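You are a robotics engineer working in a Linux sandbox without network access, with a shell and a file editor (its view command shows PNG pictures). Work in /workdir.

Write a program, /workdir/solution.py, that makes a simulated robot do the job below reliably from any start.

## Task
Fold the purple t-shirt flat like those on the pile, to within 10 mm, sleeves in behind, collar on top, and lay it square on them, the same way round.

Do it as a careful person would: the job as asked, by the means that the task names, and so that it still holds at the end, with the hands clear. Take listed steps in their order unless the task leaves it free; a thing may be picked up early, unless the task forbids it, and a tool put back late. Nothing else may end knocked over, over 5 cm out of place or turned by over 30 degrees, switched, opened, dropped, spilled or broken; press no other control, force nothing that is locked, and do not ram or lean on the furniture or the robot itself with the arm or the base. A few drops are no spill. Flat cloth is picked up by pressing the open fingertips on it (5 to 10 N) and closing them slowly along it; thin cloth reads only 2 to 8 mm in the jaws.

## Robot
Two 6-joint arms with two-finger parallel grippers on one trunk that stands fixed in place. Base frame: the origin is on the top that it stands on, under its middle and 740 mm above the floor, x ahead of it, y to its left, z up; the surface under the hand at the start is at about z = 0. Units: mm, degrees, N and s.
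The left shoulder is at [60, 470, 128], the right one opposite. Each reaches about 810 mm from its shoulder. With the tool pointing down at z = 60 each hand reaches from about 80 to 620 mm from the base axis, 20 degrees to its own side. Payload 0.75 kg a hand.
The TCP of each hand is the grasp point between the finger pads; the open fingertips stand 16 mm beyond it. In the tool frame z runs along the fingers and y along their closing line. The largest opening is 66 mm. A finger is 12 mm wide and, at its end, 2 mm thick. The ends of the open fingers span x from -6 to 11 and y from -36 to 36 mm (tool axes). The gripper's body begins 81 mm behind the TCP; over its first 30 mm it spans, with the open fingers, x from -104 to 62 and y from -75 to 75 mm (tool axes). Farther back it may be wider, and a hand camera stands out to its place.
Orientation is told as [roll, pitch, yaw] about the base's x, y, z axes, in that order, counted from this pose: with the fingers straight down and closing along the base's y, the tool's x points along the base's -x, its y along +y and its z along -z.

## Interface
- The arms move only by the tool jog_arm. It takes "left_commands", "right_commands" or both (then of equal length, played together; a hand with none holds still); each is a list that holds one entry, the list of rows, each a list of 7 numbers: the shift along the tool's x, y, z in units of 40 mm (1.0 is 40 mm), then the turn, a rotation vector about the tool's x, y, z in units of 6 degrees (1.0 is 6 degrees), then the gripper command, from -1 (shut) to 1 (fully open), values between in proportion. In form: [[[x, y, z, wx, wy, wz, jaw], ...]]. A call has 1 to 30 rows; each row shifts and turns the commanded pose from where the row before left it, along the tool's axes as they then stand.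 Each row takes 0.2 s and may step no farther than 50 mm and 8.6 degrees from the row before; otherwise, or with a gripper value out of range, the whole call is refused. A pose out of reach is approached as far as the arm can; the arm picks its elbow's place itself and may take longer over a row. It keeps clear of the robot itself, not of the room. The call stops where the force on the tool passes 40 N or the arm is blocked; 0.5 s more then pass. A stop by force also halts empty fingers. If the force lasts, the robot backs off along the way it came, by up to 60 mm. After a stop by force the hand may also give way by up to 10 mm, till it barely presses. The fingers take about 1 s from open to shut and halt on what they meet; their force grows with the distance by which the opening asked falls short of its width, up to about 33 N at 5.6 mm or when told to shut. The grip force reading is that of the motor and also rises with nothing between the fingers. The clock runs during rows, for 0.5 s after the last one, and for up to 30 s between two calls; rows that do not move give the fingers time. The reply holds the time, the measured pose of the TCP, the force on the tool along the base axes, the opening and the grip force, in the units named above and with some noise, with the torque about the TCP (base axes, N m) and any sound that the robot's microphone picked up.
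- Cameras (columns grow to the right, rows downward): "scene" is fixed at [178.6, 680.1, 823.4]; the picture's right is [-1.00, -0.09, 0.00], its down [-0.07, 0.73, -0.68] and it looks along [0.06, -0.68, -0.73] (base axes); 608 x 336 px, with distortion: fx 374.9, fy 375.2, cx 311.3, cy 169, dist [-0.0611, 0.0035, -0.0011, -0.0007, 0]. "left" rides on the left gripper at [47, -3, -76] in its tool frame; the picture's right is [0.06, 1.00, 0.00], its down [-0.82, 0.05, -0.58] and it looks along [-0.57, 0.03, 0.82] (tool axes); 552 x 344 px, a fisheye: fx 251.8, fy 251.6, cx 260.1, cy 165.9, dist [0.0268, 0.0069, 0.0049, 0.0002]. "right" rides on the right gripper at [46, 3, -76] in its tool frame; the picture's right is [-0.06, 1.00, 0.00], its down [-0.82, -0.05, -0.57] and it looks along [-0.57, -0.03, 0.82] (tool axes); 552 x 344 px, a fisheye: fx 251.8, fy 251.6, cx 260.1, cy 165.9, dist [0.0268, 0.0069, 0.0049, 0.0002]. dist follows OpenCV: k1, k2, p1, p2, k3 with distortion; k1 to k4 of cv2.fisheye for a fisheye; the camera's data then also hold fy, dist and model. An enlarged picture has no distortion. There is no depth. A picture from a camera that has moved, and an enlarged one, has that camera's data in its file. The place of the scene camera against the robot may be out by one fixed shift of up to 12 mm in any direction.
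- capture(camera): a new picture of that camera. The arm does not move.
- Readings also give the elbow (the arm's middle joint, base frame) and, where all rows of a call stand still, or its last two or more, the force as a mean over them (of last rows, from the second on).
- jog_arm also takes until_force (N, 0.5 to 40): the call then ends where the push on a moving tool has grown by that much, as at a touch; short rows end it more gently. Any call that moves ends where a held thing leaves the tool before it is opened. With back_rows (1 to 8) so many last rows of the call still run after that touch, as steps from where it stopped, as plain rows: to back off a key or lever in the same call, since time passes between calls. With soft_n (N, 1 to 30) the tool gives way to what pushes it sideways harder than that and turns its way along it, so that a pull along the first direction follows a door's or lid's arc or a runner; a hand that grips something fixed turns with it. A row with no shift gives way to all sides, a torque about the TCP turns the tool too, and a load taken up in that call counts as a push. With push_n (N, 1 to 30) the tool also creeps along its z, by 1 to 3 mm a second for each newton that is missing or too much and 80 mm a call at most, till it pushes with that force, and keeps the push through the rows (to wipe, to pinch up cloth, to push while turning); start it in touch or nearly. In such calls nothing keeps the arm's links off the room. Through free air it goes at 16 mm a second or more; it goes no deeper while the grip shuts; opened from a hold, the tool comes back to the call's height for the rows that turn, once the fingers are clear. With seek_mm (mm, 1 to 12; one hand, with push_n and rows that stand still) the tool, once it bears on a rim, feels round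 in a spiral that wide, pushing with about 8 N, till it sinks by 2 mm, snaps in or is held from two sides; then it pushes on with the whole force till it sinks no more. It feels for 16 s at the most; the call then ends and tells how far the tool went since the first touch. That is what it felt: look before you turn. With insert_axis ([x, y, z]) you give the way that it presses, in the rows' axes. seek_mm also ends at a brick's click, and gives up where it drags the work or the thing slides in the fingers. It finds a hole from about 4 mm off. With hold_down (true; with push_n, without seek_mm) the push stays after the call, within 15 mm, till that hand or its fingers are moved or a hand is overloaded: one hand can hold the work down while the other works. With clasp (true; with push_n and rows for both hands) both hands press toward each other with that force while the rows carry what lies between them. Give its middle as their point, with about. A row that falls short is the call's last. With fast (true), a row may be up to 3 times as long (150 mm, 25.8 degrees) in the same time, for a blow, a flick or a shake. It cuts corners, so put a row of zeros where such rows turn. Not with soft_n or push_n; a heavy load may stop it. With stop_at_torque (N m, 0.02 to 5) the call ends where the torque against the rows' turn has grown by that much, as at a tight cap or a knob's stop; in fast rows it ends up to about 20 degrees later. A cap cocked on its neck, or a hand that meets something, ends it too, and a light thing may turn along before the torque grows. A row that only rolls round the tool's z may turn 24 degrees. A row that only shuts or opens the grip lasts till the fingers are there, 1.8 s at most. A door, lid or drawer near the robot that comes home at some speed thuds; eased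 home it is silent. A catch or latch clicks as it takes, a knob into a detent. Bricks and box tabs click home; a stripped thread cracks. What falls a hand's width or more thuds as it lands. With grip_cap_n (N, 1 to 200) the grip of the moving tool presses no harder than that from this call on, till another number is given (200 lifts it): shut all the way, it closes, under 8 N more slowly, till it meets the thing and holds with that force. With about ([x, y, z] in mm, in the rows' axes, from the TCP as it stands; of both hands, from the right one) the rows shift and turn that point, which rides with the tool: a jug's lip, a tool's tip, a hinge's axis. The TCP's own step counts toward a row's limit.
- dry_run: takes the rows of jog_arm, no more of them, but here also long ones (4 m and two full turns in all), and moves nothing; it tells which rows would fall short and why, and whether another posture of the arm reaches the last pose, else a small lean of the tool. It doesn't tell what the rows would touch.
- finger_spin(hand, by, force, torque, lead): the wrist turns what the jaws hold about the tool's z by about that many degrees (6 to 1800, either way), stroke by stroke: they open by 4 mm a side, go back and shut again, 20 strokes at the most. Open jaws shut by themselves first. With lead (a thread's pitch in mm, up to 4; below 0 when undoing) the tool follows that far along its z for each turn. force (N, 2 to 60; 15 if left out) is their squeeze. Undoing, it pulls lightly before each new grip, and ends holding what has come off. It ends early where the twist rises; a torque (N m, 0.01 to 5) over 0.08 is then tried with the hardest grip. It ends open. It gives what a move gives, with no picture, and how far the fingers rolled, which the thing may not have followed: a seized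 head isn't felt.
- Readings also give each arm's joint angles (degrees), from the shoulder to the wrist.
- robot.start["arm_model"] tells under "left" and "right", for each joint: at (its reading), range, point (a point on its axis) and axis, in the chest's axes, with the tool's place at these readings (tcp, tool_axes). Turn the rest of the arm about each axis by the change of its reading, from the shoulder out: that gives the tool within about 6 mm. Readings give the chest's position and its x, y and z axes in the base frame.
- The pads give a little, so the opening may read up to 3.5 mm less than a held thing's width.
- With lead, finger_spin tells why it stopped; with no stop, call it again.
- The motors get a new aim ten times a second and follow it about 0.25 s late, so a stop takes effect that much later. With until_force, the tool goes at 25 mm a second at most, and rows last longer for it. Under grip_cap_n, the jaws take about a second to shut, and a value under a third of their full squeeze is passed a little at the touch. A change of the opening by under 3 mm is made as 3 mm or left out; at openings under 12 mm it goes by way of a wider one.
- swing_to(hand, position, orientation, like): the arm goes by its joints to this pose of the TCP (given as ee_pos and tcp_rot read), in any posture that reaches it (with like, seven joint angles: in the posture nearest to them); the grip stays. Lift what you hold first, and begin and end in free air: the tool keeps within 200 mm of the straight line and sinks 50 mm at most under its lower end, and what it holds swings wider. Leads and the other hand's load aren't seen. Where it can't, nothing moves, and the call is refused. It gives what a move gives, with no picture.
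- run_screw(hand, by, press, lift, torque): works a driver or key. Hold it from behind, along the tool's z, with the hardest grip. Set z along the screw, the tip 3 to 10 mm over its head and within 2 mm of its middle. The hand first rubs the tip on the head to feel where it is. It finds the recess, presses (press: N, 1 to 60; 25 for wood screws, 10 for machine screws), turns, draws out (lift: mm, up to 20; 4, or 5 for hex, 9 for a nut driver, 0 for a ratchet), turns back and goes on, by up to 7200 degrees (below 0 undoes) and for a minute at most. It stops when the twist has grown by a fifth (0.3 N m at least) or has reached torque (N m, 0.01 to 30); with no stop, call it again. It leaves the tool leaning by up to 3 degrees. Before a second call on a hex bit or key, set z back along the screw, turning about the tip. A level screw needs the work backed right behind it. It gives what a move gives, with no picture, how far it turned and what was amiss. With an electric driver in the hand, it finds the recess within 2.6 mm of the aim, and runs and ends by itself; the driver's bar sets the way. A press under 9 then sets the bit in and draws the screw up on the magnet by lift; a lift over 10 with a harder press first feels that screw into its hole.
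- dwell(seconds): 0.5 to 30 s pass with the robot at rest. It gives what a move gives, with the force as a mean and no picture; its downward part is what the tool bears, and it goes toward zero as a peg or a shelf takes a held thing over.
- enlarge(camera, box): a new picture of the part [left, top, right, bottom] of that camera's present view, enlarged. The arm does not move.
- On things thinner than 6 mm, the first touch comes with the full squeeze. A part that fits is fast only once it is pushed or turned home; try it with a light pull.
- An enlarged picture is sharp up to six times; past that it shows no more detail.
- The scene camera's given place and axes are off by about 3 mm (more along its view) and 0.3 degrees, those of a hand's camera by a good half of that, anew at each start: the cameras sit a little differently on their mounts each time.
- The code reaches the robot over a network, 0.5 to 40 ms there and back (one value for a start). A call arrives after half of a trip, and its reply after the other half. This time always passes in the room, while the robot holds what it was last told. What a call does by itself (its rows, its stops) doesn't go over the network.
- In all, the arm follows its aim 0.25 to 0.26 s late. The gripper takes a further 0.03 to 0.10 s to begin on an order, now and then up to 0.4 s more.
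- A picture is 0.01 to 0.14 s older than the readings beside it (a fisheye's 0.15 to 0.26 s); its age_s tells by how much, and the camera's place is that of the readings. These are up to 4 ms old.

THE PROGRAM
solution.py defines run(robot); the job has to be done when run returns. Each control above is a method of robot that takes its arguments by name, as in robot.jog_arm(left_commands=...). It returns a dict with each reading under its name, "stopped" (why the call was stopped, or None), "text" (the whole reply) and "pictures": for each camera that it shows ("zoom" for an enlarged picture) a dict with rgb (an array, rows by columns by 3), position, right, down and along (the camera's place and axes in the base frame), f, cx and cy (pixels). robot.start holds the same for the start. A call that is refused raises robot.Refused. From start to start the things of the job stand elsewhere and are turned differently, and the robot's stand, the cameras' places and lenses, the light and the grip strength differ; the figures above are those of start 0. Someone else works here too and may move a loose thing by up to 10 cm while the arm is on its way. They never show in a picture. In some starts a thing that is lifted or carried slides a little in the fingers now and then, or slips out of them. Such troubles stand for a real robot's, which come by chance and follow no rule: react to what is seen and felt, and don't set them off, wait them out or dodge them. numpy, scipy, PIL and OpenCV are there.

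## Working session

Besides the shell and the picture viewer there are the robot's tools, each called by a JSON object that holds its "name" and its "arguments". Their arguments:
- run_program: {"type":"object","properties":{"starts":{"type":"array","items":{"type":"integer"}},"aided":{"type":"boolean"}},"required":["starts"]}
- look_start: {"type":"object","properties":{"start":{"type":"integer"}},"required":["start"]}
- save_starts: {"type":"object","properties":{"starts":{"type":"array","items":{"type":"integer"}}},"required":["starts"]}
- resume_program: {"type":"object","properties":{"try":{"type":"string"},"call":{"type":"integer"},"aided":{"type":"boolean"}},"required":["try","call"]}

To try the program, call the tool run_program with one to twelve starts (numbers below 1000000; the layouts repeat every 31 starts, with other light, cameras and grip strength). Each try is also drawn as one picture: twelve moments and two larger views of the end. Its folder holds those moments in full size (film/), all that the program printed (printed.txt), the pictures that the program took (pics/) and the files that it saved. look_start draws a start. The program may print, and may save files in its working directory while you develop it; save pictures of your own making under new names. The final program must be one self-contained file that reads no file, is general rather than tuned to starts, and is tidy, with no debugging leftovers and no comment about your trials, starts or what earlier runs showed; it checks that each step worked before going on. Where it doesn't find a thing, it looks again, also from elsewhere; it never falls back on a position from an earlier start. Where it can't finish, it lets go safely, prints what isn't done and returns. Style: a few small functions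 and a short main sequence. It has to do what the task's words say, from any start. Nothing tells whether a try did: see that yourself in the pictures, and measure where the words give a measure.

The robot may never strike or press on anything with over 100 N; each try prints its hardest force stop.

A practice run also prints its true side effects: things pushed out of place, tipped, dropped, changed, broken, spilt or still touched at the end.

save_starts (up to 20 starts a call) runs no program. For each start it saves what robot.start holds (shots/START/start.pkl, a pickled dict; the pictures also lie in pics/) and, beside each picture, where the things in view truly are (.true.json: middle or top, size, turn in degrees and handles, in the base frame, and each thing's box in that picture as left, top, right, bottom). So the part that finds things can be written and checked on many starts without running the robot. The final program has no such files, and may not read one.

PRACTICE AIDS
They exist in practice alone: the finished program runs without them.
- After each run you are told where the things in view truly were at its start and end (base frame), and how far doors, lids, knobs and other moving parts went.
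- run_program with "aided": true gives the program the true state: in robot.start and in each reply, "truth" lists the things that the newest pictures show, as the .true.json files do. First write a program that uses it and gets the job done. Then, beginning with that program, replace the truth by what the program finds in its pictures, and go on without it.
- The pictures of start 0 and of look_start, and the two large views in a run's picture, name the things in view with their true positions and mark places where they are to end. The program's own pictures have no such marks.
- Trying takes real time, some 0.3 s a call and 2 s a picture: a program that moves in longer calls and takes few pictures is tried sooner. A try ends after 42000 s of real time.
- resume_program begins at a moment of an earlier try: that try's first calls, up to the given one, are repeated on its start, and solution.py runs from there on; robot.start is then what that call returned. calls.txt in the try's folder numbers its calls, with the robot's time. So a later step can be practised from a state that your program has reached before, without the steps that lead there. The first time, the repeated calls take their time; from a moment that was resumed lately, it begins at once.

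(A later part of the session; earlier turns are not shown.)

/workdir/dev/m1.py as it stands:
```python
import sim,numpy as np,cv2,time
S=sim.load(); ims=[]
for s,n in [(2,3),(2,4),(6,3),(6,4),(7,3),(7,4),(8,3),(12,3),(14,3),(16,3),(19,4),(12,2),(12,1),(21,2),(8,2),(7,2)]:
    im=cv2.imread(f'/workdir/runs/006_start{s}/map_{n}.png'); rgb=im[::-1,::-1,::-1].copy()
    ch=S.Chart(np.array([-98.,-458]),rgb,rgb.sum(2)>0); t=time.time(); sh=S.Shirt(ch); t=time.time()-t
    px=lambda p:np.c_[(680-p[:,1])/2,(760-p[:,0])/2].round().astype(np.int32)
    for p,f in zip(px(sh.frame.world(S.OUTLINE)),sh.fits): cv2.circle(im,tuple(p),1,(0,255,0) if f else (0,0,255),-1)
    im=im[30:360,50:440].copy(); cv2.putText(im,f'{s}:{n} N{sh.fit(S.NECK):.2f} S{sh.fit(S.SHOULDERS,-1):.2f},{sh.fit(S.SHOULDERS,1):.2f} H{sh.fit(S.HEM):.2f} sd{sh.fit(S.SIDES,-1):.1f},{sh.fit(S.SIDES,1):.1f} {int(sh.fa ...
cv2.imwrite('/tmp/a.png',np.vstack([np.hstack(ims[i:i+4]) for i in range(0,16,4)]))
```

```bash
cd /workdir/src; cat hands.py
```

```text
# ---------------------------------------------------------------- handling cloth

@dataclass
class Move:
    """One hand pinches at `grip`, closing along the bearing `line`, and follows `path`.

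    The rows of the path are x, y, z, the turn about the upright and the wanted tilt along x and y. With `anchored`,
    one finger stays at `grip` and the other comes to it from along `line`; with a `slant` it comes in under the first.
    """
    grip: np.ndarray
    line: float
    path: np.ndarray
    opening: float = 42
    anchored: bool = True
    slack: float = 0.3
    level: float = 0
    slant: float = 0

    def middle(self, line):
        """The place between the open fingertips, if they stand along that bearing."""
        half, (out, up) = self.anchored * self.opening / 2, toward(self.slant)
        return at_height(self.grip + half * out * toward(line), half * up)

    def depth(self, hand, reached):
        """The height to ask for, given the one reached at a touch; a finger that slides in under cloth only rests."""
        if self.slant:
            return max(reached, self.level + 3) - 0.5
        return max(self.level, reached - 6) - norm(self.grip - SHOULDER[hand][:2]) / 70


def contact(axes):
    """How far along the tool's x the part of a fingertip lies that meets a level surface."""
    return np.clip(2.5 - 40 * axes[..., 2, 0], -5, 10)


def spaced(path):
    """The path without its first point, cut into short steps; columns that are left out are zero."""
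    path = np.array([np.pad(row, (0, 7 - len(row))) for row in path], float)
    counts = np.ceil(norm(np.diff(path[:, :4], axis=0) * [1, 1, 1, 4]) / 70 + 1e-6).astype(int)
    return np.concatenate([np.linspace(a, b, n + 1)[1:] for a, b, n in zip(path, path[1:], counts)])


class Hands:
    """Pinches cloth, carries it and lets it go."""
    PINCHES = grid(range(-60, 61, 6), range(-42, 49, 3), (-8, 0, 8))
    CARRIES = grid((-60, -25, 0, 25, 60), range(-104, 105, 8), range(-104, 105, 8))

    def __init__(self, arms):
        self.arms, self.heading, self.contact = arms, {}, {}

    def pinch_pose(self, hand, move, heading, partner):
        """The best heading near `heading` and its tool axes for this pinch, and what they cost."""
        turn, tilt, cant = self.PINCHES.T
        axes = hand_axes(heading + turn, tilt[:, None] * toward(heading + turn) + cant[:, None] * toward(heading + turn + 90))
        axes = swing(-move.slant * toward(move.line + turn)) @ axes
        cost = abs(turn) / move.slack + 0.7 * abs(tilt - move.path[0, 4:6] @ toward(heading)) + 3 * abs(cant)
        middle = move.middle(move.line)
        cost += 1000 * (move.level < self.arms.pile_top / 2 and self.arms.over_pile(middle, move.opening / 2 + 10))
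        for point in (at_height(move.grip, move.level - 7), middle + [0, 0, move.level + 35]):
            tips = point - contact(axes)[:, None] * axes[:, :, 0]
            joints, strain = self.arms.strain(hand, tips, axes, None if partner is None else point + partner)
            cost += 20 * strain + np.maximum(0, 45 - joints[:, 2]) + 0.03 * abs(joints[:, 5])
        best = cost.argmin()
        return heading + turn[best], axes[best], cost[best]

    def trail(self, hand, joints, heading, path, partners=None, held=0):
        """Joint angles along a path, tilted as nearly as wanted as the arm allows, and their cost."""
        turn, tilt = self.CARRIES[:, 0], self.CARRIES[:, 1:]
        trail, total = [joints], 0
        for index, point in enumerate(path):
            axes = hand_axes(heading + point[3] + turn, tilt)
            tips = point[:3] - held * axes[:, :, 0]
            options, strain = self.arms.strain(hand, tips, axes, None if partners is None else partners[index, :3])
            cost = norm(tilt - point[4:6]) + 2 * abs(turn) + 20 * strain
            cost += np.maximum(0, 45 - options[:, 2])
            travel = norm(options - trail[-1])
            jump = 5 * np.maximum(0, travel - 65)
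            best = np.argmin(cost + jump + 0.004 * travel ** 2)
            total += cost[best] / len(path) + 20 * strain[best] + jump[best] + 0.0004 * travel[best] ** 2
            trail.append(options[best])
        return trail[1:], total

    def prepare(self, moves):
        """For each hand the pinch (middle, tool axes), the path's joint angles and its first heading; and the cost of all."""
        plans, total = {}, 0
        for hand, move in moves.items():
            other = next((moves[h] for h in moves if h != hand), None)
            options = []
            for side in (-90, 90):
                heading, axes, cost = self.pinch_pose(hand, move, move.line + side, other and at_height(other.grip - move.grip, 0))
                trail, more = self.trail(hand, inverse(hand, at_height(move.grip, move.level), axes), move.line + side,
                                         move.path, other and other.path, contact(axes))
                options.append((cost + more, move.middle(heading - side), axes, trail, move.line + side))
            cost, *plans[hand] = min(options, key=lambda option: option[0])
            total += cost
        return plans, total

    def touch(self, moves):
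        """Sets the open fingertips on the cloth for these moves {hand: Move}.

        Gives their plans, and a function from a hand and a place to joint angles that press there.
        """
        plans, cost = self.prepare(moves)
        print("touch", round(cost), {h: (m.grip.round(), round(m.line), np.round(m.path[-1]), plans[h][2][-1].round()) for h, m in moves.items()})  # DBG
        if cost > 900:
            raise Trouble("the cloth is out of reach")
        arms = self.arms
        corner = {h: contact(plans[h][1]) * plans[h][1][:, 0] for h in moves}
        pose = lambda hand, point, z: inverse(hand, point + [0, 0, z] - corner[hand], plans[hand][1])
        hover = {h: pose(h, plans[h][0], moves[h].level + 35) for h in moves}
        centre = np.mean([move.grip for move in moves.values()], 0)
        apart = {h: 60 * (moves[h].grip - centre) / (1 + norm(moves[h].grip - centre)) for h in moves}
        arms.plan(arms.others_away({h: [self.shifted(h, hover[h], [*apart[h], 110])] for h in moves}),
                  {h: moves[h].opening for h in moves})
        arms.plan({h: [self.shifted(h, hover[h], [0, 0, 50])] for h in moves})
        arms.plan({h: [hover[h]] for h in moves}, step=30)
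        arms.play()
        lag = {h: arms.command[h] - arms.read(h) for h in moves}
        arms.plan({h: [pose(h, plans[h][0], moves[h].level + 3) + lag[h]] for h in moves}, step=12)
        try:
            arms.play()
        except Trouble as trouble:
            print("The cloth is thick here:", trouble)
        print("lag", {h: (arms.tip(h) + corner[h] - plans[h][0] - [0, 0, moves[h].level + 3]).round(1) for h in moves})  # DBG
        depth = {h: moves[h].depth(h, (arms.tip(h) + corner[h] - plans[h][0])[2]) for h in moves}
        return plans, lambda hand, point: pose(hand, point, depth[hand]) + lag[hand]

    def pinch(self, moves):
        """Takes hold for these moves {hand: Move}; gives their joint paths."""
        arms = self.arms
        plans, pressing = self.touch(moves)
        first = next(iter(moves.values()))
        dip = 2 if first.slant else 0
        arms.plan({h: [pressing(h, plans[h][0] + [0, 0, dip])] for h in moves})
        arms.plan({h: [pressing(h, at_height(moves[h].grip, -dip))] for h in moves}, dict.fromkeys(moves, 0),
                  rows=6 if first.anchored else 1)
        arms.plan(rows=1)
        try:
            arms.play()
        except Trouble as trouble:
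            print("The cloth is thick here:", trouble)
            arms.plan(opening=dict.fromkeys(moves, 0))
            arms.play()
        snap("pinch", *moves)  # DBG
        print("   out", {h: Frame(moves[h].grip, moves[h].line).local((arms.tip(h) + contact(plans[h][1]) * plans[h][1][:, 0])[:2]).round() for h in moves})  # DBG
        arms.holding |= set(moves)
        self.heading |= {h: plans[h][3] for h in moves}
        self.contact |= {h: contact(plans[h][1]) for h in moves}
        if not all(map(arms.holds, moves)):
            raise Missed("the pinch caught nothing")
        return {h: plans[h][2] for h in moves}

    def slide(self, hand, start, end):
        """Presses the open fingertips on the cloth at `start` and draws it along the table to `end`."""
        move = Move(start, bearing(end - start) + 90, np.array([[*end, 40, 0, 0, 0]]), opening=60, anchored=False)
        pressing = self.touch({hand: move})[1]
        for point in (start, end):
            self.arms.plan({hand: [pressing(hand, at_height(point, 2))]}, step=15)
        self.arms.plan(rows=1)
        self.rise([hand])

    def carry(self, moves, step=48):
        self.run(self.pinch(moves), {h: moves[h].path for h in moves}, step)

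    def follow(self, paths, step=48):
        """Carries what is held on along these paths {hand: rows}."""
        partner = lambda hand: next((paths[h] for h in paths if h != hand), None)
        self.run({h: self.trail(h, self.arms.aim(h), self.heading[h], paths[h], partner(h), self.contact[h])[0]
                  for h in paths}, paths, step)

    def run(self, trails, paths, step=48):
        self.heading |= {h: self.heading[h] + paths[h][-1][3] for h in paths}
        self.arms.plan({h: self.arms.leading(h, trails[h]) for h in trails}, step=step)
        self.arms.play()
        print('   off', {h: (self.arms.tip(h) - forward(h, trails[h][-1])[0]).round().tolist() for h in trails})  # DBG
        self.check()

    def check(self):
        if not all(self.arms.holds(hand) for hand in self.arms.holding):
            raise Trouble("the cloth is not in the jaws")

    def shifted(self, hand, joints, shift):
        """Joint angles with the fingertips shifted, leaning otherwise only where the arm needs it."""
        tip, axes = forward(hand, joints)
        same, strain = self.arms.strain(hand, tip + shift, axes[None])
        if strain[0] == 0:
            return same[0]
        lean = np.degrees(np.arccos(min(1, -axes[2, 2]))) * toward(bearing(axes[:, 2]))
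        heading = bearing((hand_axes(0, lean).T @ axes)[:, 1] * [-1, 1, 1]) - 90
        return self.trail(hand, joints, heading, [np.array([*tip + shift, 0, *lean])])[0][0]

    def release(self, direction, stroke=0):
        """Opens the jaws toward that bearing, strokes the cloth flat by that much and rises."""
        arms = self.arms
        hands, arms.holding = sorted(arms.holding), set()
        snap("held", *hands)  # DBG
        for shift, rows in ((13, 3), (1 + stroke, 1)):
            arms.plan({h: [self.shifted(h, arms.aim(h), at_height(shift * toward(direction), 0))] for h in hands},
                      dict.fromkeys(hands, 30), step=20, rows=rows)
        self.rise(hands)

    def rise(self, hands):
        for height in (45, 80):
            self.arms.plan({h: [self.shifted(h, self.arms.aim(h), [0, 0, height])] for h in hands})
        self.arms.play()
```

```bash
cd /workdir/src; sed -n 1,290p job13.py
```

```text
# ---------------------------------------------------------------- the job

ROPE_LAID = np.array([[255, 0], [150, 280], [-150, 280], [-255, 0]])
ROPE_X = 345
PRINT = np.array([[0, -18], [-38, -75.5], [38, -73.5]])
LAYING = ((139, 230, 0), (132, 203, 5), (83, 173, 10), (18, 126, 18), (-36, 73, 25), (-66, 36, 30), (-81, 19, 35))
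SLEEVE_CREASE, SLEEVE_AIM, CORNER_CREASE, HEM_SHORT = 89, 278, 68, 20
GRIP_INSET, GRIP_DEPTH, FOLD_THICKNESS = 23, 33, 5.7
PATIENCE, ATTEMPTS = 38000, 24


def print_frame(marks):
    """The frame of a folded shirt whose print has these marks."""
    own, seen = ((points - points.mean(0)) @ [1, 1j] for points in (PRINT, marks[:, :2]))
    angle = 90 + np.angle(np.vdot(own, seen), deg=True)
    return Frame(Frame(marks[:, :2].mean(0), angle).world(-PRINT.mean(0)), angle)


def abreast(way):
    """Both hands' paths from waypoints.

    These hold x, y and z of the hands' middle, the bearing to the left one, their distance,
    and how far their fingers tilt toward each other and ahead.
    """
    middle, (z, course, width, inward, ahead) = spaced(way)[:, :2], spaced(way).T[2:, :, None]
    left, front = toward(course[:, 0]), toward(course[:, 0] - 90)
    return {h: np.hstack([middle + SIDE[h] * width / 2 * left, z, course - way[0][3], ahead * front - SIDE[h] * inward * left])
            for h in HANDS}


def waypoint(frame, v, z, width, *tilts):
    """Hands abreast across a garment's frame, whichever way it points."""
    return np.array([*frame.world([0, v]), z, 90 + wrap(frame.angle, 180), width, *tilts])


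def lifted(grips, height):
    """The waypoint of hands that hold these two points at that height."""
    span = grips["left"] - grips["right"]
    return np.array([*(grips["left"] - span / 2), height, bearing(span), norm(span)])


def fold_end(points, side):
    """Where its fold ends on that side, from the points (u, v) of a folded shirt."""
    u, v = points.T
    edge = side * (side * u)[v < v.min() + 45].max()
    return np.array([edge, v[abs(u - edge + side * 25) < 8].min(initial=v.max())])


class Job:
    def __init__(self, robot):
        self.arms = Arms(robot)
        self.eyes, self.hands = Eyes(self.arms), Hands(self.arms)
        self.began, self.steps, self.misses = time.time(), [], 0
        self.mishaps = (Trouble, robot.Refused, ValueError, IndexError)

    def time_left(self):
        return self.began + PATIENCE - time.time()

    # ------------------------------------------------------------ looking

    def find_pile(self):
        """Finds the pile by its print, and calibrates both arms on that."""
        for hand in ("right", "left", "right", "right"):
            try:
                half = grid(np.linspace(0, 520, 7), np.linspace(-460, 0, 6))
                pictures = self.eyes.cover(hand, at_height(half, 0), (450, 620))
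                note = self.eyes.chart(pictures, (-300, -600), (700, 30), 50).note()
                if note is None:
                    raise Trouble("no print is in view")
                marks = self.eyes.calibrate(np.append(note, 50))
                self.arms.pile, self.arms.pile_top = print_frame(marks), marks[:, 2].mean() + 3
                print("pile", self.arms.pile, marks[:, 2], SPY.thing("folded"))  # DBG
                return
            except self.mishaps as trouble:
                print("Looking for the pile again:", trouble)
        raise Lost("no pile stands on the right, and only the left has room for folding")

    def edge_pictures(self, frame, height, leans):
        """Pictures of each edge of a folded shirt, from above that edge and, with a lean, from across the shirt."""
        hand, views = "right" if frame.origin[1] < 0 else "left", []
        for out, along in (([0, 115], [95, 0]), ([95, 0], [0, 115]), ([0, -115], [95, 0]), ([-95, 0], [0, 115])):
            for lean in leans:
                points = frame.world(grid([0.2 - lean, 0.2, 1, 1.3], [-1.1, -0.5, 0, 0.5, 1.1]) @ [out, along])
                place = frame.world(np.multiply(out, 1 - 3 * lean))
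                views.append(self.eyes.view_from(hand, at_height(points, height), np.append(place, height + 300)))
        pictures = self.eyes.take(hand, views)
        _pickle.dump([(p.hand, p.joints, p.rgb) for p in pictures], open(f"p{SPY.charts + 1:02d}.pkl", "wb"))  # DBG
        return pictures

    def find_pile_again(self):
        """Takes the pile's present place from its print, looking more widely if that is not where it was."""
        arms = self.arms
        for _ in range(3):
            pictures = self.edge_pictures(arms.pile, arms.pile_top + 10, [1])
            marks = self.eyes.find_print(pictures, np.append(arms.pile.world(PRINT[0]), arms.pile_top - 3))
            if marks is not None:
                arms.pile = print_frame(marks)
                print("pile", self.arms.pile, marks[:, 2], SPY.thing("folded"))  # DBG
                return
            around = at_height(arms.pile.world(grid(*[np.linspace(-170, 170, 5)] * 2)), arms.pile_top)
            pictures = self.eyes.cover("right", around, (380, 550))
            note = self.eyes.chart(pictures, arms.pile.origin - 200, arms.pile.origin + 200, arms.pile_top).note()
            if note is not None:
                arms.pile = Frame(Frame(note, arms.pile.angle).world(-PRINT[0]), arms.pile.angle)
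        raise Trouble("the print on the pile is not in view")

    def site(self, outline, x, y, angle):
        """The frame at x, y or farther left in which that outline lies clear of the pile."""
        frames = [Frame(np.array([x, left], float), angle) for left in range(y, 300, 5)]
        return min(frames, key=lambda frame: self.arms.over_pile(frame.world(trace(outline, 10)[0]), 20).sum())

    def choose_bench(self):
        self.bench, self.rope_site = self.site(PATTERN, 505, 95, 160), self.site(ROPE_LAID, 445, 145, 180)
        corners = self.arms.pile.world(FOLDED / 2 * grid((-1, 1), (-1, 1)))
        self.rope_start = max(-20, (corners[:, 1] + 45 - np.maximum(0, 260 - corners[:, 0])).max())
        print("bench", self.bench, self.rope_site, self.rope_start)  # DBG

    def look(self, points, before=None):
        """The shirt, looked for round `points` and from there on as far as it goes."""
        pictures = []
        for _ in range(3):
            pictures += self.eyes.cover("left", at_height(points, 0), (430, 600), most=3)
            chart = self.eyes.chart(pictures, (-100, -350), (720, 800), 3)
            shirt = Shirt(chart, before)
            points = shirt.edge + 16 * toward(shirt.normals)
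            points = points[(chart.at(chart.seen, points) == 0) & ~self.arms.over_pile(points, 60)]
            if len(points) < 3:
                break
        show(chart, who(), lines=[shirt.place(OUTLINE)]); before and profile(shirt)  # DBG
        print("shirt", len(pictures), shirt.place([0, 0]), "angle %.0f shear %.0f" % (shirt.course([0, 0], [0, 425]), shirt.shear()), "area", shirt.area, "neck %.2f sh %.2f %.2f hem %.2f sides %.2f %.2f all %.2f" % (shirt.fit(NECK), shirt.fit(SHOULDERS, -1), shirt.fit(SHOULDERS, 1), shirt.fit(HEM), shirt.fit(SIDES, -1), shirt.fit(SIDES, 1), shirt.fits.mean()), "sleeves %.2f %.2f" % (shirt.fit(SLEEVES, -1), shirt.fit(SLEEVES, 1)), shirt.face_up())  # DBG
        save(self)  # DBG
        return shirt

    def look_bench(self, before=None):
        return self.look(self.bench.world(grid(np.linspace(-230, 230, 7), np.linspace(-20, 450, 6))), before)

    def look_round(self):
        return self.look(grid(np.linspace(130, 570, 6), self.rope_start + np.linspace(-40, 600, 7)))

    # ------------------------------------------------------------ unfolding

    def tip(self, shirt, score, inset=22, room=45):
        """A pinch just inside the free point of the edge with the best score, and the bearing from it inward."""
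        crowded = self.arms.over_pile(shirt.edge, room) | (norm(shirt.edge) < 2.5 * room)
        end = shirt.edge[np.argmax(score - 1e4 * crowded)]
        inward = bearing(shirt.points[norm(shirt.points - end) < 45].mean(0) - end)
        return end + inset * toward(inward), inward

    def drag_out(self, hand, grip, line, length, travel, height, level=0):
        """One hand hangs the shirt from one point and lowers it sideways, so that it trails on the table."""
        start = [ROPE_X, self.rope_start]
        self.rope_end = np.add(start, [0, travel])
        lift = [*self.arms.pile.origin, 400] if level else [*grip, 170]
        way = [[*grip, level], lift, [*start, length + 80], [*start, length + 20], [*self.rope_end, max(height, length + 20 - travel)],
               [*self.rope_end, height]]
        self.hands.carry({hand: Move(grip, line, spaced(way), 44 if level else 60, False, 2, level=level)})

    def loosen(self, shirt):
        """Draws the heap out, so that a corner trails behind."""
        self.drag_out("left", *self.tip(shirt, shirt.edge @ toward(120 + 50 * self.steps.count("loosen")), 35), 400, 510, 25)
        return self.let_trail()

    def let_trail(self):
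        self.hands.release(90)
        shirt = self.look_round()
        shirt.drawn_from = self.rope_end
        return shirt

    def stretch(self, start, hang, widest):
        """Both hands go from the waypoint `start` to `hang`, and apart till the cloth is taut; gives their distance."""
        width = min(start[4], widest)
        self.hands.follow(abreast([start, start + [0, 0, 120, 0, 0], [*hang[:4], width]]))
        while width < widest:
            way = [[*hang[:4], w] for w in (width, min(width + 30, widest))]
            self.hands.follow(abreast(way), step=12)
            width, reached = way[1][4], norm(self.arms.tip("left") - self.arms.tip("right"))
            print("stretch", width, reached)  # DBG
            if reached < width - 9:
                return reached + 5
        return width

    def lay(self, start, hang, widest, frame, way, stroke):
        """Both hands hang up what they hold, stretch it and lay it down along the frame's (v, z) waypoints."""
        width = self.stretch(start, hang, widest)
        snap("hang", "scene")  # DBG
        direction = frame.angle + 180 * (way[-1][0] < way[0][0])
        self.hands.follow(abreast([[*hang[:4], width]] + [waypoint(frame, v, z, width) for v, z in way]), 42)
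        snap("laid", "scene")  # DBG
        self.hands.release(direction, stroke)

    def first_corner(self, shirt):
        """Scores for the points of the edge: the best is the one to hang the shirt by."""
        edge = shirt.edge
        if shirt.drawn_from is not None:
            return norm(edge - shirt.drawn_from)
        if self.shows_shoulders(shirt):
            return -norm(edge - shirt.place([-247 if shirt.face_up() else 247, 322]))
        if self.steps[-1:] == ["lay_by_corners"] and not shirt.face_up():
            apex = edge[edge[:, 0].argmin()]
            return -edge @ [1, 0.6] - 1000 * (norm(edge - apex) > 110)
        bluntness = cKDTree(shirt.points).query_ball_point(edge, 50, return_length=True)
        return (-0.6 if shirt.face_up() else 0.3) * edge[:, 1] - bluntness

    def lay_by_corners(self, shirt):
        """Hangs the shirt by a corner, takes the corner that trails as well and lays out what hangs between them."""
        grip, inward = self.tip(shirt, self.first_corner(shirt))
        self.drag_out("left", grip, inward + 90, 505, 425, 125)
        around = grid(ROPE_X + np.linspace(-110, 110, 4), self.rope_start + np.linspace(0, 260, 4))
        pictures = self.eyes.cover("right", at_height(around, 0), (330, 520), most=3)
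        rope = Shirt(self.eyes.chart(pictures, (100, -200), (600, 480), 5))
        show(rope.chart, "rope")  # DBG
        grip, inward = self.tip(rope, norm(rope.edge - self.rope_end), 18)
        if norm(grip - SHOULDER["right"][:2]) > 700:
            return self.let_trail()
        start, hang = lifted({"left": self.rope_end, "right": grip}, 50), waypoint(self.rope_site, 245, 340, 480)
        self.hands.pinch({"right": Move(grip, inward + 90, abreast([start, hang])["right"], opening=60, anchored=False, slack=2)})
        self.lay(start, hang, 520, self.rope_site, ((300, 300), (45, 55), (20, 12)), 0)
        return self.look_round()

    def pair(self, shirt, points):
        """These two points, at u < 0 and u > 0, for the two hands; None if the shirt would end face up that way."""
        collar_near = points[1][1] > points[0][1]
        if (shirt.face_up() or shirt.fits.mean() > 0.8) and shirt.face_up() == collar_near:
            return None
        return dict(zip(HANDS, points[::-1] if collar_near else points))

    def shows_shoulders(self, shirt):
        return shirt.fit(NECK) > 0.45 and shirt.fit(SHOULDERS) > 0.55 and shirt.area > 60000 or shirt.fits.mean() > 0.65

    def shoulder_grips(self, shirt, u):
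        distance, near = shirt.tree.query(shirt.place([[-u, 443 - 0.4 * u], [u, 443 - 0.4 * u]]))
        if self.shows_shoulders(shirt) and distance.max() < 45:
            return self.pair(shirt, shirt.edge[near] - 30 * toward(shirt.course([0, 300], [0, 425])))

    def hem_grips(self, shirt):
        if shirt.fit(HEM) > 0.6 and min(shirt.fit(SIDES, s) for s in (-1, 1)) > 0.5 and shirt.area > 70000:
            hem = OUTLINE[HEM & shirt.fits, 0]
            return self.pair(shirt, shirt.place([[hem.min() + 10, 28], [hem.max() - 10, 28]]))

    def take(self, grips, line, hang, slack):
        start = lifted(grips, 0)
        paths = abreast([start, hang])
        self.hands.pinch({h: Move(grips[h], line, paths[h], slack=slack) for h in HANDS})
        return start

    def grip_width(self):
        return 135 if self.steps[-1:] == ["lay_by_shoulders"] else 165

    def lay_by_shoulders(self, shirt):
        u = self.grip_width()
        end = 408 - 0.4 * u
        hang = waypoint(Frame(self.bench.world([0, -42]), self.bench.angle + 5), 0, end + 90, 2 * u)
        start = self.take(self.shoulder_grips(shirt, u), shirt.course([0, 300], [0, 425]), hang, 0.7)
        way = ((-30, end + 17), (45, end - 25), (130, end - 80), (200, end - 147), (end - 55, 95), (end - 13, 40), (end, 12))
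        self.lay(start, hang, 2 * u + 40, self.bench, way, 15)
        return self.smooth(self.look_bench())

    def smooth(self, shirt):
        """Strokes the shoulders outward."""
        if shirt.face_up() or shirt.area < 120000 or not self.shows_shoulders(shirt):
            return shirt
        for side in (-1, 1):
            edge = shirt.edge[shirt.tree.query(shirt.place([side * 105, 401]))[1]]
            out = toward(shirt.course([0, 0], [0, 425]) - 20 * side)
            self.hands.slide("left", edge - 15 * out, edge + 7 * out)
        return self.look_bench()

    def lay_by_hem(self, shirt):
        hang = waypoint(self.bench, 320, 495, 290)
        start = self.take(self.hem_grips(shirt), shirt.course([0, 100], [0, 0]), hang, 0.5)
        self.lay(start, hang, start[4] + 14, self.bench, ((470, 455), (53, 55), (28, 12)), 25)
        return self.look_bench()

    def is_flat(self, shirt):
        ease = np.interp(self.steps.count("lay_by_shoulders"), [1, 2, 7], [0, 1, 2])
        body = min(shirt.fit(HEM), shirt.fit(NECK | SHOULDERS), shirt.fit(SIDES, -1), shirt.fit(SIDES, 1))
        sleeves = min(shirt.fit(SLEEVES, side) for side in (-1, 1))
        askew = abs(wrap(shirt.course([0, 0], [0, 425]) - self.bench.angle))
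        return (body > 0.7 and sleeves >= 0.75 - 0.38 * ease and shirt.area > 137000 - 2000 * ease and not shirt.face_up()
                and askew < 14 and abs(shirt.shear()) < 5 + ease and norm(shirt.place([0, 0]) - self.bench.origin) < 55)

    def next_step(self, shirt):
        if shirt.drawn_from is None:
            if self.steps[-4:].count("mishap") > 1 and self.steps[-1] == "mishap":
                return self.loosen
            if self.shoulder_grips(shirt, self.grip_width()) and self.steps[-2:] != ["lay_by_shoulders"] * 2:
                return self.lay_by_shoulders
            if self.hem_grips(shirt) and not {"lay_by_hem", "lay_by_shoulders"} & set(self.steps[-2:]):
```

```bash
cd /workdir/src; sed -n 291,530p job13.py; echo ------; cat b3.py m1.py; echo ------; cat dbg.py
```

```text
                return self.lay_by_hem
            stuck = self.steps[-4:] == ["lay_by_corners"] * 4 and not self.shows_shoulders(shirt)
            if stuck or shirt.area < (42000 if self.steps else 70000):
                return self.loosen
        return self.lay_by_corners

    def unfold(self, shirt):
        """Lays the shirt out again and again, till it lies flat and face down on the bench."""
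        self.steps = []
        while len(self.steps) < 30 and self.time_left() > 0:
            step = self.next_step(shirt)
            clock()  # DBG
            try:
                shirt = step(shirt)
                self.steps.append(step.__name__)
            except self.mishaps as trouble:
                self.steps += [step.__name__, "mishap"]
                self.recover(trouble)
                shirt = self.find_shirt()
            if self.is_flat(shirt):
                return shirt
        raise Trouble("the shirt did not come flat")

    def recover(self, trouble=None):
        """Lays down what is held, clear of the pile, lets go and raises both hands."""
        if trouble:
            print("Letting go:", trouble)
            isinstance(trouble, Trouble) or _tb.print_exc(file=_sys.stdout)  # DBG
        arms = self.arms
        arms.queue, arms.holding = [], set()
        carrying = [h for h in HANDS if arms.opening[h] == 0 and arms.holds(h) and arms.tip(h)[2] > 70][:1]
        for hand in sorted(HANDS, key=carrying.count):
            try:
                if hand in carrying:
                    tip, y = arms.tip(hand), self.rope_start + 60
                    height = max(tip[2], 480 * (tip[1] < y))
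                    self.hands.follow({hand: spaced([tip, [*tip[:2], height], [ROPE_X, y, height], [ROPE_X, y + 250 * (hand == "left"), 50]])})
                arms.plan({hand: [self.hands.shifted(hand, arms.aim(hand), [0, 0, 12])]}, {hand: OPEN}, rows=3)
                arms.plan({hand: [self.hands.shifted(hand, arms.aim(hand), [0, 30 * SIDE[hand], max(5, 200 - arms.tip(hand)[2])])]})
                arms.plan({hand: arms.others_away({})[hand]})
                arms.play()
            except self.mishaps as hitch:
                print(f"The {hand} hand stopped on its way back:", hitch)

    # ------------------------------------------------------------ folding

    def arc(self, grip, target, line, top, end, opening, **how):
        """The move that turns the cloth at `grip` over to `target`, rising by `top` of a half circle.

        Where the pile leaves no room for the fingers, they pinch nearer to the crease.
        """
        insets = np.arange(0, 50, 2)[:, None] * toward(line)
        inset = insets[np.argmin(self.arms.over_pile(grip + opening / 2 * toward(line) - insets, opening / 2 + 12))]
        grip, target = grip - inset, target + inset
        part, way, span = np.linspace(0, 1, 7)[1:], toward(bearing(target - grip)), norm(target - grip)
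        xy = grip + way * span * (0.5 * part + 0.25 - 0.25 * np.cos(np.pi * part))[:, None]
        z = top * span / 2 * np.sin(np.pi * part) + end * part
        return Move(grip, line, np.column_stack([xy, z, 0 * part, -28 * np.outer(part, way)]), opening, **how)

    def flip(self, moves, stroke):
        self.hands.carry(moves)
        self.hands.release(bearing(moves["left"].path[-1, :2] - moves["left"].grip), stroke)

    def fold_sleeve(self, shirt, side):
        crease, u = SLEEVE_CREASE, shirt.reach(side, [295])[0] - 26
        if side > 0:
            crease += np.clip(crease - 9 - shirt.reach(-1, range(230, 390, 10)).mean(), -7, 5)
        grip, target = shirt.place([[side * u, 295], [side * (2 * crease - u), SLEEVE_AIM]])
        self.flip({"left": self.arc(grip, target, shirt.course([0, 295], [side * 100, 295]), 0.8, 19, 40)}, 5)
        return self.look_bench(shirt)

    def fold_corner(self, shirt, side):
        across, along = shirt.course([0, 20], [side * 100, 20]), shirt.course([0, 0], [0, 100])
        grip = self.tip(shirt, shirt.edge @ (toward(across) - 0.8 * toward(along)), 30, room=0)[0]
        target = shirt.place([side * (2 * CORNER_CREASE - 136), 20])
        self.flip({"left": self.arc(grip, target, across, 1, 21 + 4 * side, 46)}, 6)
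        return self.look_bench(shirt)

    def fold_half(self, shirt):
        left, right = shirt.covered(np.arange(-130, 131), [25])[[-1, 0], 0]
        middle = (shirt.reach(1, range(320, 390, 10)) - shirt.reach(-1, range(320, 390, 10))).mean() / 2
        neck = shirt.covered([0], np.arange(300, 470))[-1, 1]
        half, moves = max(34, (left - right) / 2 - 20), {}
        for hand in HANDS:
            u = (left + right) / 2 + SIDE[hand] * half
            hem = shirt.covered([u], np.arange(-30, 100))[0, 1]
            grip, target = shirt.place([[u, hem + 30], [middle + SIDE[hand] * 1.08 * half, neck - hem - 30 - HEM_SHORT]])
            moves[hand] = self.arc(grip, target, shirt.course([0, 100], [0, 0]), 0.85, 29, 44, slack=0.5, level=2)
        print("half", left, right, middle, neck, hem)  # DBG
        self.flip(moves, 8)
        return shirt

    def find_package(self, shirt):
        """The frame along the middle of the folded shirt, from its fold on, its width at the fold and its length."""
        rough = Frame(shirt.place([0, 320]), shirt.course([0, 215], [0, 425]))
        pictures = self.edge_pictures(rough, 12, [0])
        points = self.eyes.section(pictures, rough.origin, 12)
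        if not 6000 < len(points) < 12000:
            raise Trouble("the shirt did not stay folded")
        u, v = rough.local(points).T
        slope, offset = np.polyfit(*(c[abs(v - v.min() - 95) < 70] for c in (v, u)), 1)
        frame = Frame(rough.world([offset, 0]), rough.angle - np.degrees(slope))
        right, left = (fold_end(frame.local(points), side) for side in (-1, 1))
        u, v = frame.local(points).T
        width, fold = left[0] - right[0], (left[1] + right[1]) / 2
        show(self.eyes.chart(pictures, rough.origin - 220, rough.origin + 220, 12), "package", lines=[frame.world([[0, fold], [0, v.max()]])])  # DBG
        print("package", len(points), "turn %.1f width %.0f %.0f length %.0f" % (-np.degrees(slope), width, np.ptp(u), v.max() - fold), "neck", frame.local(np.array(SPY.thing("choir")["neck"][:2])) - [0, fold] if SPY.truth else "")  # DBG
        save(self)  # DBG
        return Frame(frame.world([0, fold]), frame.angle), width, v.max() - fold, self.disagreement(frame, right)

    def disagreement(self, frame, end):
        """How far from `end` the right hand's own camera finds that end of the fold."""
        corner = frame.world(end)
        view = self.eyes.view_from("right", at_height(corner + grid(*[(-55, 0, 55)] * 2), 12), np.append(corner, 290))
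        chart = self.eyes.chart(self.eyes.take("right", [view]), corner - 80, corner + 80, 12)
        show(chart, "endr", lines=[frame.world(end + [[0, 60], [0, 0], [60, 0]])])  # DBG
        points = chart.xy[largest(ndimage.binary_opening(chart.cloth))]
        shift = frame.world(fold_end(frame.local(points), -1)) - corner if len(points) > 500 else np.full(2, np.inf)
        print("disagreement", shift, "ends", end)  # DBG
        if norm(shift) > 35:
            raise Missed("the hands do not agree where the fold is")
        return shift

    def transfer(self, shirt):
        """Both hands take the folded shirt by its fold and lay it on the pile, which turns it face up."""
        frame, width, length, shift = self.find_package(shirt)
        pile, top, width = self.arms.pile, self.arms.pile_top, max(105, width - 2 * GRIP_INSET - 16 * self.misses)
        starts = grid([-width / 2], range(60, 140))
        far = starts[norm(at_height(pile.world(starts), top + 215) - SHOULDER["left"]) < 803, 1].max(initial=60)
        up = [waypoint(frame, v, z, width, 25, lean) for v, z, lean in ((GRIP_DEPTH, 0, -35), (70, 148, -15), (105, top + 230, 0))]
        down = [waypoint(pile, min(v + (213 - length) / 2, far), top + z, width + 6, 25, lean) for v, z, lean in LAYING]
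        paths = abreast(up + down)
        grips = {"left": frame.world([width / 2, GRIP_DEPTH]), "right": frame.world([-width / 2, GRIP_DEPTH]) + shift}
        self.hands.pinch({h: Move(grips[h], frame.angle + 180, paths[h], 56, slack=0.5, level=2, slant=35) for h in HANDS})
        if min(self.arms.reply[h + "_finger_gap"] for h in HANDS) < FOLD_THICKNESS - self.misses:
            self.hands.release(frame.angle + 180, 12)
            raise Missed("a hand has not got all layers")
        self.hands.follow(abreast(up + down[:1]))
        snap("hang", *HANDS); peek([*pile.origin, 160])  # DBG
        self.hands.follow(abreast(down))
        self.hands.release(pile.angle + 180, 12)

    def retry(self, step, shirt, *what):
        self.misses = 0
        while self.misses < 3:
            try:
                return step(shirt, *what)
            except Missed as trouble:
                self.misses += 1
                self.recover(trouble)
                shirt = self.look_bench(shirt)
        raise Trouble("the cloth could not be pinched")

    def fold(self, shirt):
        for side in (-1, 1):
            for step in (self.fold_sleeve, self.fold_corner):
                shirt = self.retry(step, shirt, side)
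            if shirt.reach(side, range(40, 390, 10)).max() > 125:
                raise Trouble("a side did not stay folded")
        shirt = self.retry(self.fold_half, shirt)
        self.find_pile_again()
        save(self)  # DBG
        self.retry(self.transfer, shirt)

    # ------------------------------------------------------------ checking

    def inspect(self):
        """The errors of the shirt on the pile by name, each as a share of what is allowed."""
        pile, top = self.arms.pile, self.arms.pile_top
        pictures = self.edge_pictures(pile, top + 10, [0, 1])
        foot, body = (pile.local(self.eyes.section(pictures, pile.origin, top + z)) for z in (2, 13))
        marks = self.eyes.find_print(pictures, np.append(pile.origin, top + 22))
        show(self.eyes.chart(pictures, pile.origin - 220, pile.origin + 220, top + 14), "end", lines=[pile.world(FOLDED / 2 * [[1, 1], [1, -1], [-1, -1], [-1, 1]])])  # DBG
        save(self)  # DBG
        if marks is None or len(body) < 3000 or marks[:, 2].mean() < top + 6:
            print("JUDGE no print", len(body))  # DBG
            return {"front on top": np.inf}
        chest, ways = print_frame(marks), np.array([[-1, 1, 0], [0, 0, -1]])
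        foot_edges, body_edges = (foot @ ways).max(0), (body @ ways).max(0)
        left, right, near = np.where(foot_edges > FOLDED @ abs(ways) / 2 + 2, foot_edges, body_edges + 2)
        collar, far = pile.local(chest.world([0, 101]))
        fill = ConvexHull(body).volume / np.prod(np.ptp(body, axis=0))
        print("JUDGE foot", foot_edges, "body", body_edges, "far %.0f collar %.0f turn %.1f fill %.3f" % (far, collar, wrap(chest.angle - pile.angle), fill), "z", marks[:, 2] - top)  # DBG
        return {"width": abs(left + right - 2 - FOLDED[0]) / 7, "length": abs(near + far - 2 - FOLDED[1]) / 8,
                "place": max(abs(left - right), abs(near - far)) / 18, "squareness": (1 - fill) / 0.11,
                "height": (marks[:, 2].mean() - top) / 35, "collar": abs(collar + (left - right) / 2) / 20,
                "turn": abs(wrap(chest.angle - pile.angle)) / 8}

    def take_back(self, u, v, level):
        """The right hand takes the shirt off the pile by that place and draws it out on the table."""
        pile = self.arms.pile
        self.drag_out("right", pile.world([u, v]), pile.angle, 480, 230 - self.rope_start, 60, self.arms.pile_top + level)
        self.hands.release(90)

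    def find_shirt(self):
        """The shirt on the table; it is fetched from the pile if the table shows too little of it."""
        for place in (None, (50, 55, 18), (50, 50, 8), (0, 0, 2), (-50, 40, 2), (50, -60, 2), (-50, -60, 2), (0, 70, 2)):
            try:
                if place:
                    self.take_back(*place)
                shirt = self.look_round()
                if shirt.area > 18000:
                    return shirt
            except self.mishaps as trouble:
                self.recover(trouble)
        raise Lost("the shirt was not found")

    def attempt(self):
        """Folds the shirt and lays it on the pile; gives the errors of the result."""
        self.choose_bench()
        try:
            self.fold(self.unfold(self.find_shirt()))
            return self.inspect()
        except self.mishaps as trouble:
            self.recover(trouble)
            return {"folding it and laying it on the pile": np.inf}

    def work(self):
        """Tries till the shirt lies well, asking less as the time for better tries runs out; gives what is amiss."""
        for count in range(1, ATTEMPTS + 1):
            errors = self.attempt()
            print(f"Attempt {count}, errors as shares of what is allowed:", {k: round(float(e), 2) for k, e in errors.items()})
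            left = min(ATTEMPTS - count, count * self.time_left() / (time.time() - self.began))
            if max(errors.values()) < np.interp(left, [1, 1.2, 3, 6], [9, 1.45, 1.25, 1]) or left <= 0:
                break
        return [name for name, error in errors.items() if error > 1.3]


def run(robot):
    job = Job(robot)
    try:
        job.find_pile()
        faults = job.work()
    except Lost as lost:
        faults = [f"folding it and laying it on the pile ({lost})"]
    job.recover()
    print("Not done for the shirt: " + ", ".join(faults) if faults else "The shirt lies folded on the pile.")
------


def job(robot):
    global MINUTES
    rng = np.random.default_rng(start_no() + 2000)
    MINUTES = 270
    j = Job(robot)
    j.find_pile()
    while True:
        V = {k: int(rng.choice(c)) for k, c in dict(GRIP_DEPTH=(31, 37), GRIP_INSET=(22, 30), CORNER_CREASE=(66, 70), HEM_SHORT=(16, 24)).items()}
        globals().update(V)
        print("ATTEMPT", _time.ctime(), V)
        errors = j.attempt()
        print("ERRORS", {k: round(float(v), 2) for k, v in errors.items()}, _time.ctime())
        clock(35)


def job(robot):
    main(robot)
------

# ================================================================ development only
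import sys as _sys, os as _os, time as _time, pickle as _pickle, traceback as _tb
np.set_printoptions(precision=1, suppress=True, linewidth=200)
class Spy:
    def __init__(s, robot):
        s.robot, s.start, s.Refused = robot, robot.start, robot.Refused
        s.n, s.t, s.truth, s.charts, s.arms = 0, robot.start['time'], robot.start.get('truth'), 0, None
    def thing(s, name):
        c = [t for t in s.truth or [] if name in t['name']]
        return max(c, key=lambda t: t['centre'][2]) if c else None
    def __getattr__(s, name):
        def call(**k):
            t = _time.time(); r = getattr(s.robot, name)(**k); s.n += 1
            if r.get('truth'):
                new = {x['name'] for x in r['truth']}
                s.truth = r['truth'] + [x for x in s.truth or [] if x['name'] not in new]
            if name == 'jog_arm':
                who = '<'.join(f.name for f in _tb.extract_stack()[-3:-7:-1] if f.name not in ('run', 'job'))
                msg = f"#{s.n} {who} t={r['time']:.1f} dt={r['time']-s.t:.1f} real={_time.time()-t:.0f}"
                for h in HANDS:
                    if h + '_commands' in k:
                        msg += f" | {h[0]} p={np.round(r[h+'_ee_pos']).astype(int).tolist()} F={np.round(r[h+'_wrist_force']).astype(int).tolist()} gap={r[h+'_finger_gap']}"
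                extra = [l for l in r['text'].split('\n') if not l.startswith(('left_', 'right_', 'time', 'chest', 'stops so far', 'left joints', 'right joints'))]
                print(msg, *extra, flush=True); s.t = r['time']
            return r
        return call
SPY = None
def show(chart, name, marks=(), lines=()):
    SPY.charts += 1
    name = f'{SPY.charts:02d}_{name}'
    sh = SPY.thing('choir')
    _pickle.dump(dict(corner=chart.corner, rgb=chart.rgb, seen=chart.seen, truth=sh, pile=SPY.thing('folded'), call=SPY.n,
                      marks=[np.array(m) for m in marks], lines=[np.array(l) for l in lines]), open(f'c{name}.pkl', 'wb'))
    print(f'== chart {name} after call {SPY.n}', {k: np.round(v, 2).tolist() for k, v in (sh or {}).items() if k in ('own_corners', 'neck', 'lies_open', 'top_z', 'centre')}, flush=True)
def start_no(): return int(_os.getcwd().split('start')[-1].split('_')[0])
main = run
def run(robot):
    global SPY
    out = _sys.stdout; _sys.stdout = open('log.txt', 'w', buffering=1); SPY = Spy(robot); print(_time.ctime())
    try: job(SPY)
    except Exception: _tb.print_exc(file=_sys.stdout)
    print('END', _time.ctime()); _sys.stdout = out
def save(j):
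    d = {k: v for k, v in j.__dict__.items() if k not in ("arms", "eyes", "hands", "mishaps")}
    a = {k: v for k, v in j.arms.__dict__.items() if k not in ('robot', 'reply')}
    conv = lambda x: {k: (('F', v.origin, v.angle) if isinstance(v, Frame) else v) for k, v in x.items()}
    _pickle.dump((conv(d), conv(a), j.eyes.mount), open(f's{SPY.n}.state', 'wb'))
def restore(j, path):
    d, a, j.eyes.mount = _pickle.load(open(path, 'rb'))
    conv = lambda x: {k: (Frame(*v[1:]) if isinstance(v, tuple) and v[0] == 'F' else v) for k, v in x.items()}
    j.__dict__.update(conv(d)); j.arms.__dict__.update(conv(a))
def snap(tag, *cams):
    for c in cams:
        SPY.capture(camera=c); print(f'   snap {tag} {c} {SPY.n}')
def side_views(j, middle, level, tag):
    hand = 'right' if middle[1] < 0 else 'left'; rng = np.random.default_rng(1); place, turn = j.eyes.mount[hand]; n = 6000
    target = np.append(middle, level); az = rng.uniform(0, 360, n)
    cam = target + at_height(toward(az) * rng.uniform(230, 300, n)[:, None], rng.uniform(60, 130, n)); sight = target - cam
    axes = rot("ZYZ", bearing(sight), np.degrees(np.arccos(sight[:, 2] / norm(sight))), rng.uniform(-180, 180, n)) @ rot("X", np.full(n, -24.0)) @ turn.T
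    tips = cam - axes @ place; q, cost = j.arms.strain(hand, tips, axes, room=30)
    ok = (cost == 0) & (tips[:, 2] > level + 45) & (q[:, 2] > 38) & (q[:, 2] < 150) & ((axes @ turn)[:, 2, 1] < -0.7)
    if not ok.any(): return
    q, az = q[ok], az[ok]; first = np.argmin(abs(q[:, 3]) + abs(q[:, 5])); second = np.argmax(np.minimum(abs(wrap(az - az[first])), 80) - 0.1 * abs(q[:, 3]))
    for k in (first, second):
        up = j.hands.shifted(hand, q[k], [0, 0, 130])
        try:
            j.arms.plan(j.arms.others_away({hand: [up]}), {hand: OPEN}); j.arms.plan({hand: [q[k]]}); j.arms.plan(rows=2); j.arms.play()
            snap(tag, hand); j.arms.plan({hand: [up]})
        except Exception as e: print('side view', e)
    j.arms.play()
T0 = _time.time()
MINUTES = 700
def clock(less=0):
    if _time.time() - T0 > 60 * (MINUTES - less): raise TimeoutError('time cap')
def peek(point):
    c = SPY.start['pictures']['scene']; d = np.asarray(point) - c['position']; z = d @ c['along']
    u, v = c['cx'] + c['f'] * (d @ c['right']) / z, c['cy'] + c['f'] * (d @ c['down']) / z
    box = [int(np.clip(x, 0, m)) for x, m in zip((u - 85, v - 60, u + 85, v + 60), (607, 335, 607, 335))]
    try: SPY.enlarge(camera='scene', box=box); print(f'   snap peek zoom {SPY.n}')
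    except Exception as e: print('peek', e)

def resumed(robot, run, chart, call=None):
    """a Job and the Shirt as they were at that chart of that try"""
    import glob
    n = start_no(); c = _pickle.load(open(glob.glob(f'/workdir/runs/{run}_start{n}/c{chart}_*.pkl')[0], 'rb'))
    now = robot.start; robot.start = robot.robot.start if False else dict(now, pictures=_pickle.load(open(f"/workdir/shots/{n}/start.pkl", "rb"))["pictures"])
    j = Job(robot); restore(j, f"/workdir/runs/{run}_start{n}/s{call or c['call']}.state")
    line = c['lines'][0]; k = np.linalg.lstsq(np.c_[np.ones(len(line)), OUTLINE], line, rcond=None)[0]
    class B: frame = Frame(k[0], float(bearing(k[2])))
    B.warp = np.linalg.lstsq(shape_terms(OUTLINE), line - B.frame.world(OUTLINE), rcond=None)[0]
    shirt = Shirt(Chart(c['corner'], c['rgb'], c['seen']), B); shirt.frame, shirt.warp = B.frame, B.warp
    return j, shirt

def who():
    m = dict(let_trail='loosen', lay_by_corners='corners', lay_by_shoulders='shoulders', smooth='smooth', lay_by_hem='hem', fold_sleeve='sleeve', fold_corner='corner', retry='missed', find_shirt='heap')
    return next((m[f.name] for f in _tb.extract_stack()[::-1] if f.name in m), 'look')
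def profile(shirt):
    try: print("profile", [shirt.reach(side, (20, 80, 150, 215, 280, 340, 385)).astype(int).tolist() for side in (-1, 1)])
    except Trouble: pass
```

```bash
cd /workdir/dev; ls; for f in t24.py t25.py cands.py csteps.py; do echo "--- $f"; cat $f; done
```

```text
__pycache__
att.py
cal2.py
cal3.py
calib0.py
calib1.py
cands.py
charts.py
csteps.py
dry.py
e1.py
e2.py
folds.py
fr.py
fr2.py
gaps.py
hull.py
last.py
lib.py
m1.py
maps.py
mock.py
off2.py
offl.py
pk.py
pm.py
pm2.py
pr.py
pr2.py
roll.py
ropes.py
sheet.py
shl.py
sim.py
sites.py
sl.py
snaps.py
st1.py
steps.py
t1.py
t10.py
t11.py
t12.py
t13.py
t14.py
t15.py
t16.py
t17.py
t18.py
t19.py
t2.py
t20.py
t21.py
t22.py
t23.py
t24.py
t25.py
t26.py
t27.py
t3.py
t4.py
t5.py
t6.py
t7.py
t8.py
t9.py
tri.py
truth.pkl
--- t24.py
from csteps import *
import collections
R=collections.defaultdict(list); n=0
for s in steps():
    if s['kind']!='rope' or not s['next'] or not s['next']['next'] or s['next']['kind']!='corners': continue
    p=s['prev']; a=lab(p,p['grips'][-1][1]); b=lab(s,s['grips'][0][1])
    w=np.array(re.findall(r'^stretch (\S+) (\S+)',s['text'],re.M),float)
    F=re.findall(r'follow<stretch.*?F=\[.*?, (-?\d+), .*?gap=(\S+).*?F=\[.*?, (-?\d+), .*?gap=(\S+)',s['text'])
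    ok=s['next']['next']['kind'] in('shoulders','hem'); area=float(re.search(r'area (\S+)',s['next']['text'])[1])
    if (a,b) in(('H','S'),('S','H'),('S','S')) and len(w):
        R[int(w[-1,0]//50*50)].append((ok,area)); n+=1
        if n%3==0: print(s['run'],s['start'],a,b,f'{w[0,0]:.0f}..{w[-1,0]:.0f}','deficit',(w[:,0]-w[:,1]).round().astype(int).tolist(),'Fy',[int(f[2])-int(f[0]) for f in F],'gaps',F[-1][1],F[-1][3],f'{area/1000:.0f}k',ok)
for k in sorted(R): print(k,len(R[k]),np.mean(R[k],0))
--- t25.py
from csteps import *
import collections
n=0
for s in steps():
    if not s['next'] : continue
    w=np.array(re.findall(r'^stretch (\S+) (\S+)',s['text'],re.M),float)
    if not len(w): continue
    F=re.findall(r'follow<stretch.*?F=\[.*?, (-?\d+), .*?gap=(\S+).*?F=\[.*?, (-?\d+), .*?gap=(\S+)',s['text'])
    d=(w[:,0]-w[:,1]).round().astype(int).tolist(); k=s['next']['kind']
    m=re.search(r'area (\S+)',s['next']['text']); area=float(m[1]) if m else 0
    line=f"{s['run']} {s['start']} {k} {w[0,0]:.0f}..{w[-1,0]:.0f} def {d} Fy {[int(f[2])-int(f[0]) for f in F][-len(d)-1:]} gaps {F[-1][1]} {F[-1][3]} {area/1000:.0f}k"
    if k=='corners' and (d[-1]>17 or int(F[-1][2])-int(F[-1][0])>17): print(line)
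    if k=='shoulders' and s['run']=='035': print('     ',line,[x.split('_')[1] for x in s['names'][s['i']+2:s['i']+4]])
--- cands.py
from csteps import *
import sim; S=sim.load()
from scipy.spatial import cKDTree
from scipy import ndimage
class B: frame=S.Frame(np.zeros(2),0); warp=np.zeros((5,2))
def shirt(s,full=False):
    c=chart(s); return S.Shirt(S.Chart(c['corner'],c['rgb'],c['seen']),None if full else B)
def blunt(sh,r): return cKDTree(sh.points).query_ball_point(sh.edge,r,return_length=True)*4/(np.pi*r*r)*360
def peaks(sh,r=35,lim=150):
    b=ndimage.gaussian_filter1d(blunt(sh,r),1,mode='wrap')
    return np.nonzero((b==ndimage.minimum_filter1d(b,13,mode='wrap'))&(b<lim))[0],b
def label(s,p):
    K=keys(s); d=np.linalg.norm(K[:,:2]-p,axis=1); return ''.join('HHSSN'[k] for k in np.argsort(d) if d[k]<(32 if k<4 else 68)) or '-'
--- csteps.py
"""all corner steps of the batches, with charts"""
import glob,re,pickle,numpy as np,os
def steps(runs=('031','035')):
    out=[]
    for run in runs:
        for d in sorted(glob.glob(f'/workdir/runs/{run}_start*')):
            parts=re.split(r'== chart (\S+) after call',open(d+'/log.txt').read()); names,texts=parts[1::2],parts[2::2]
            for i,n in enumerate(names):
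                out.append(dict(run=run,start=int(d.split('start')[-1]),dir=d,name=n,kind=n.split('_')[1],text=texts[i],i=i,names=names,
                    grips=[(g[0],np.array(g[1:3],float),float(g[3])) for g in re.findall(r"'(left|right)': \(array\(\[\s*(-?\d+)\.,\s*(-?\d+)\.\]\), (-?\d+)",texts[i])]))
    for k,s in enumerate(out):
        s['prev']=out[k-1] if s['i'] else None; s['next']=out[k+1] if s['i']+1<len(s['names']) else None
    return out
def chart(s):
    if 'c' not in s: s['c']=pickle.load(open(f"{s['dir']}/c{s['name']}.pkl",'rb'))
    return s['c']
def keys(s):
    t=chart(s)['truth']; return np.array(t['own_corners']+[t['neck']])
def lab(s,p,r=48):
    d=np.linalg.norm(keys(s)[:,:2]-p,axis=1); return ''.join('HHSSN'[k] for k in np.argsort(d) if d[k]<(r if k<4 else 62)) or '-'
```

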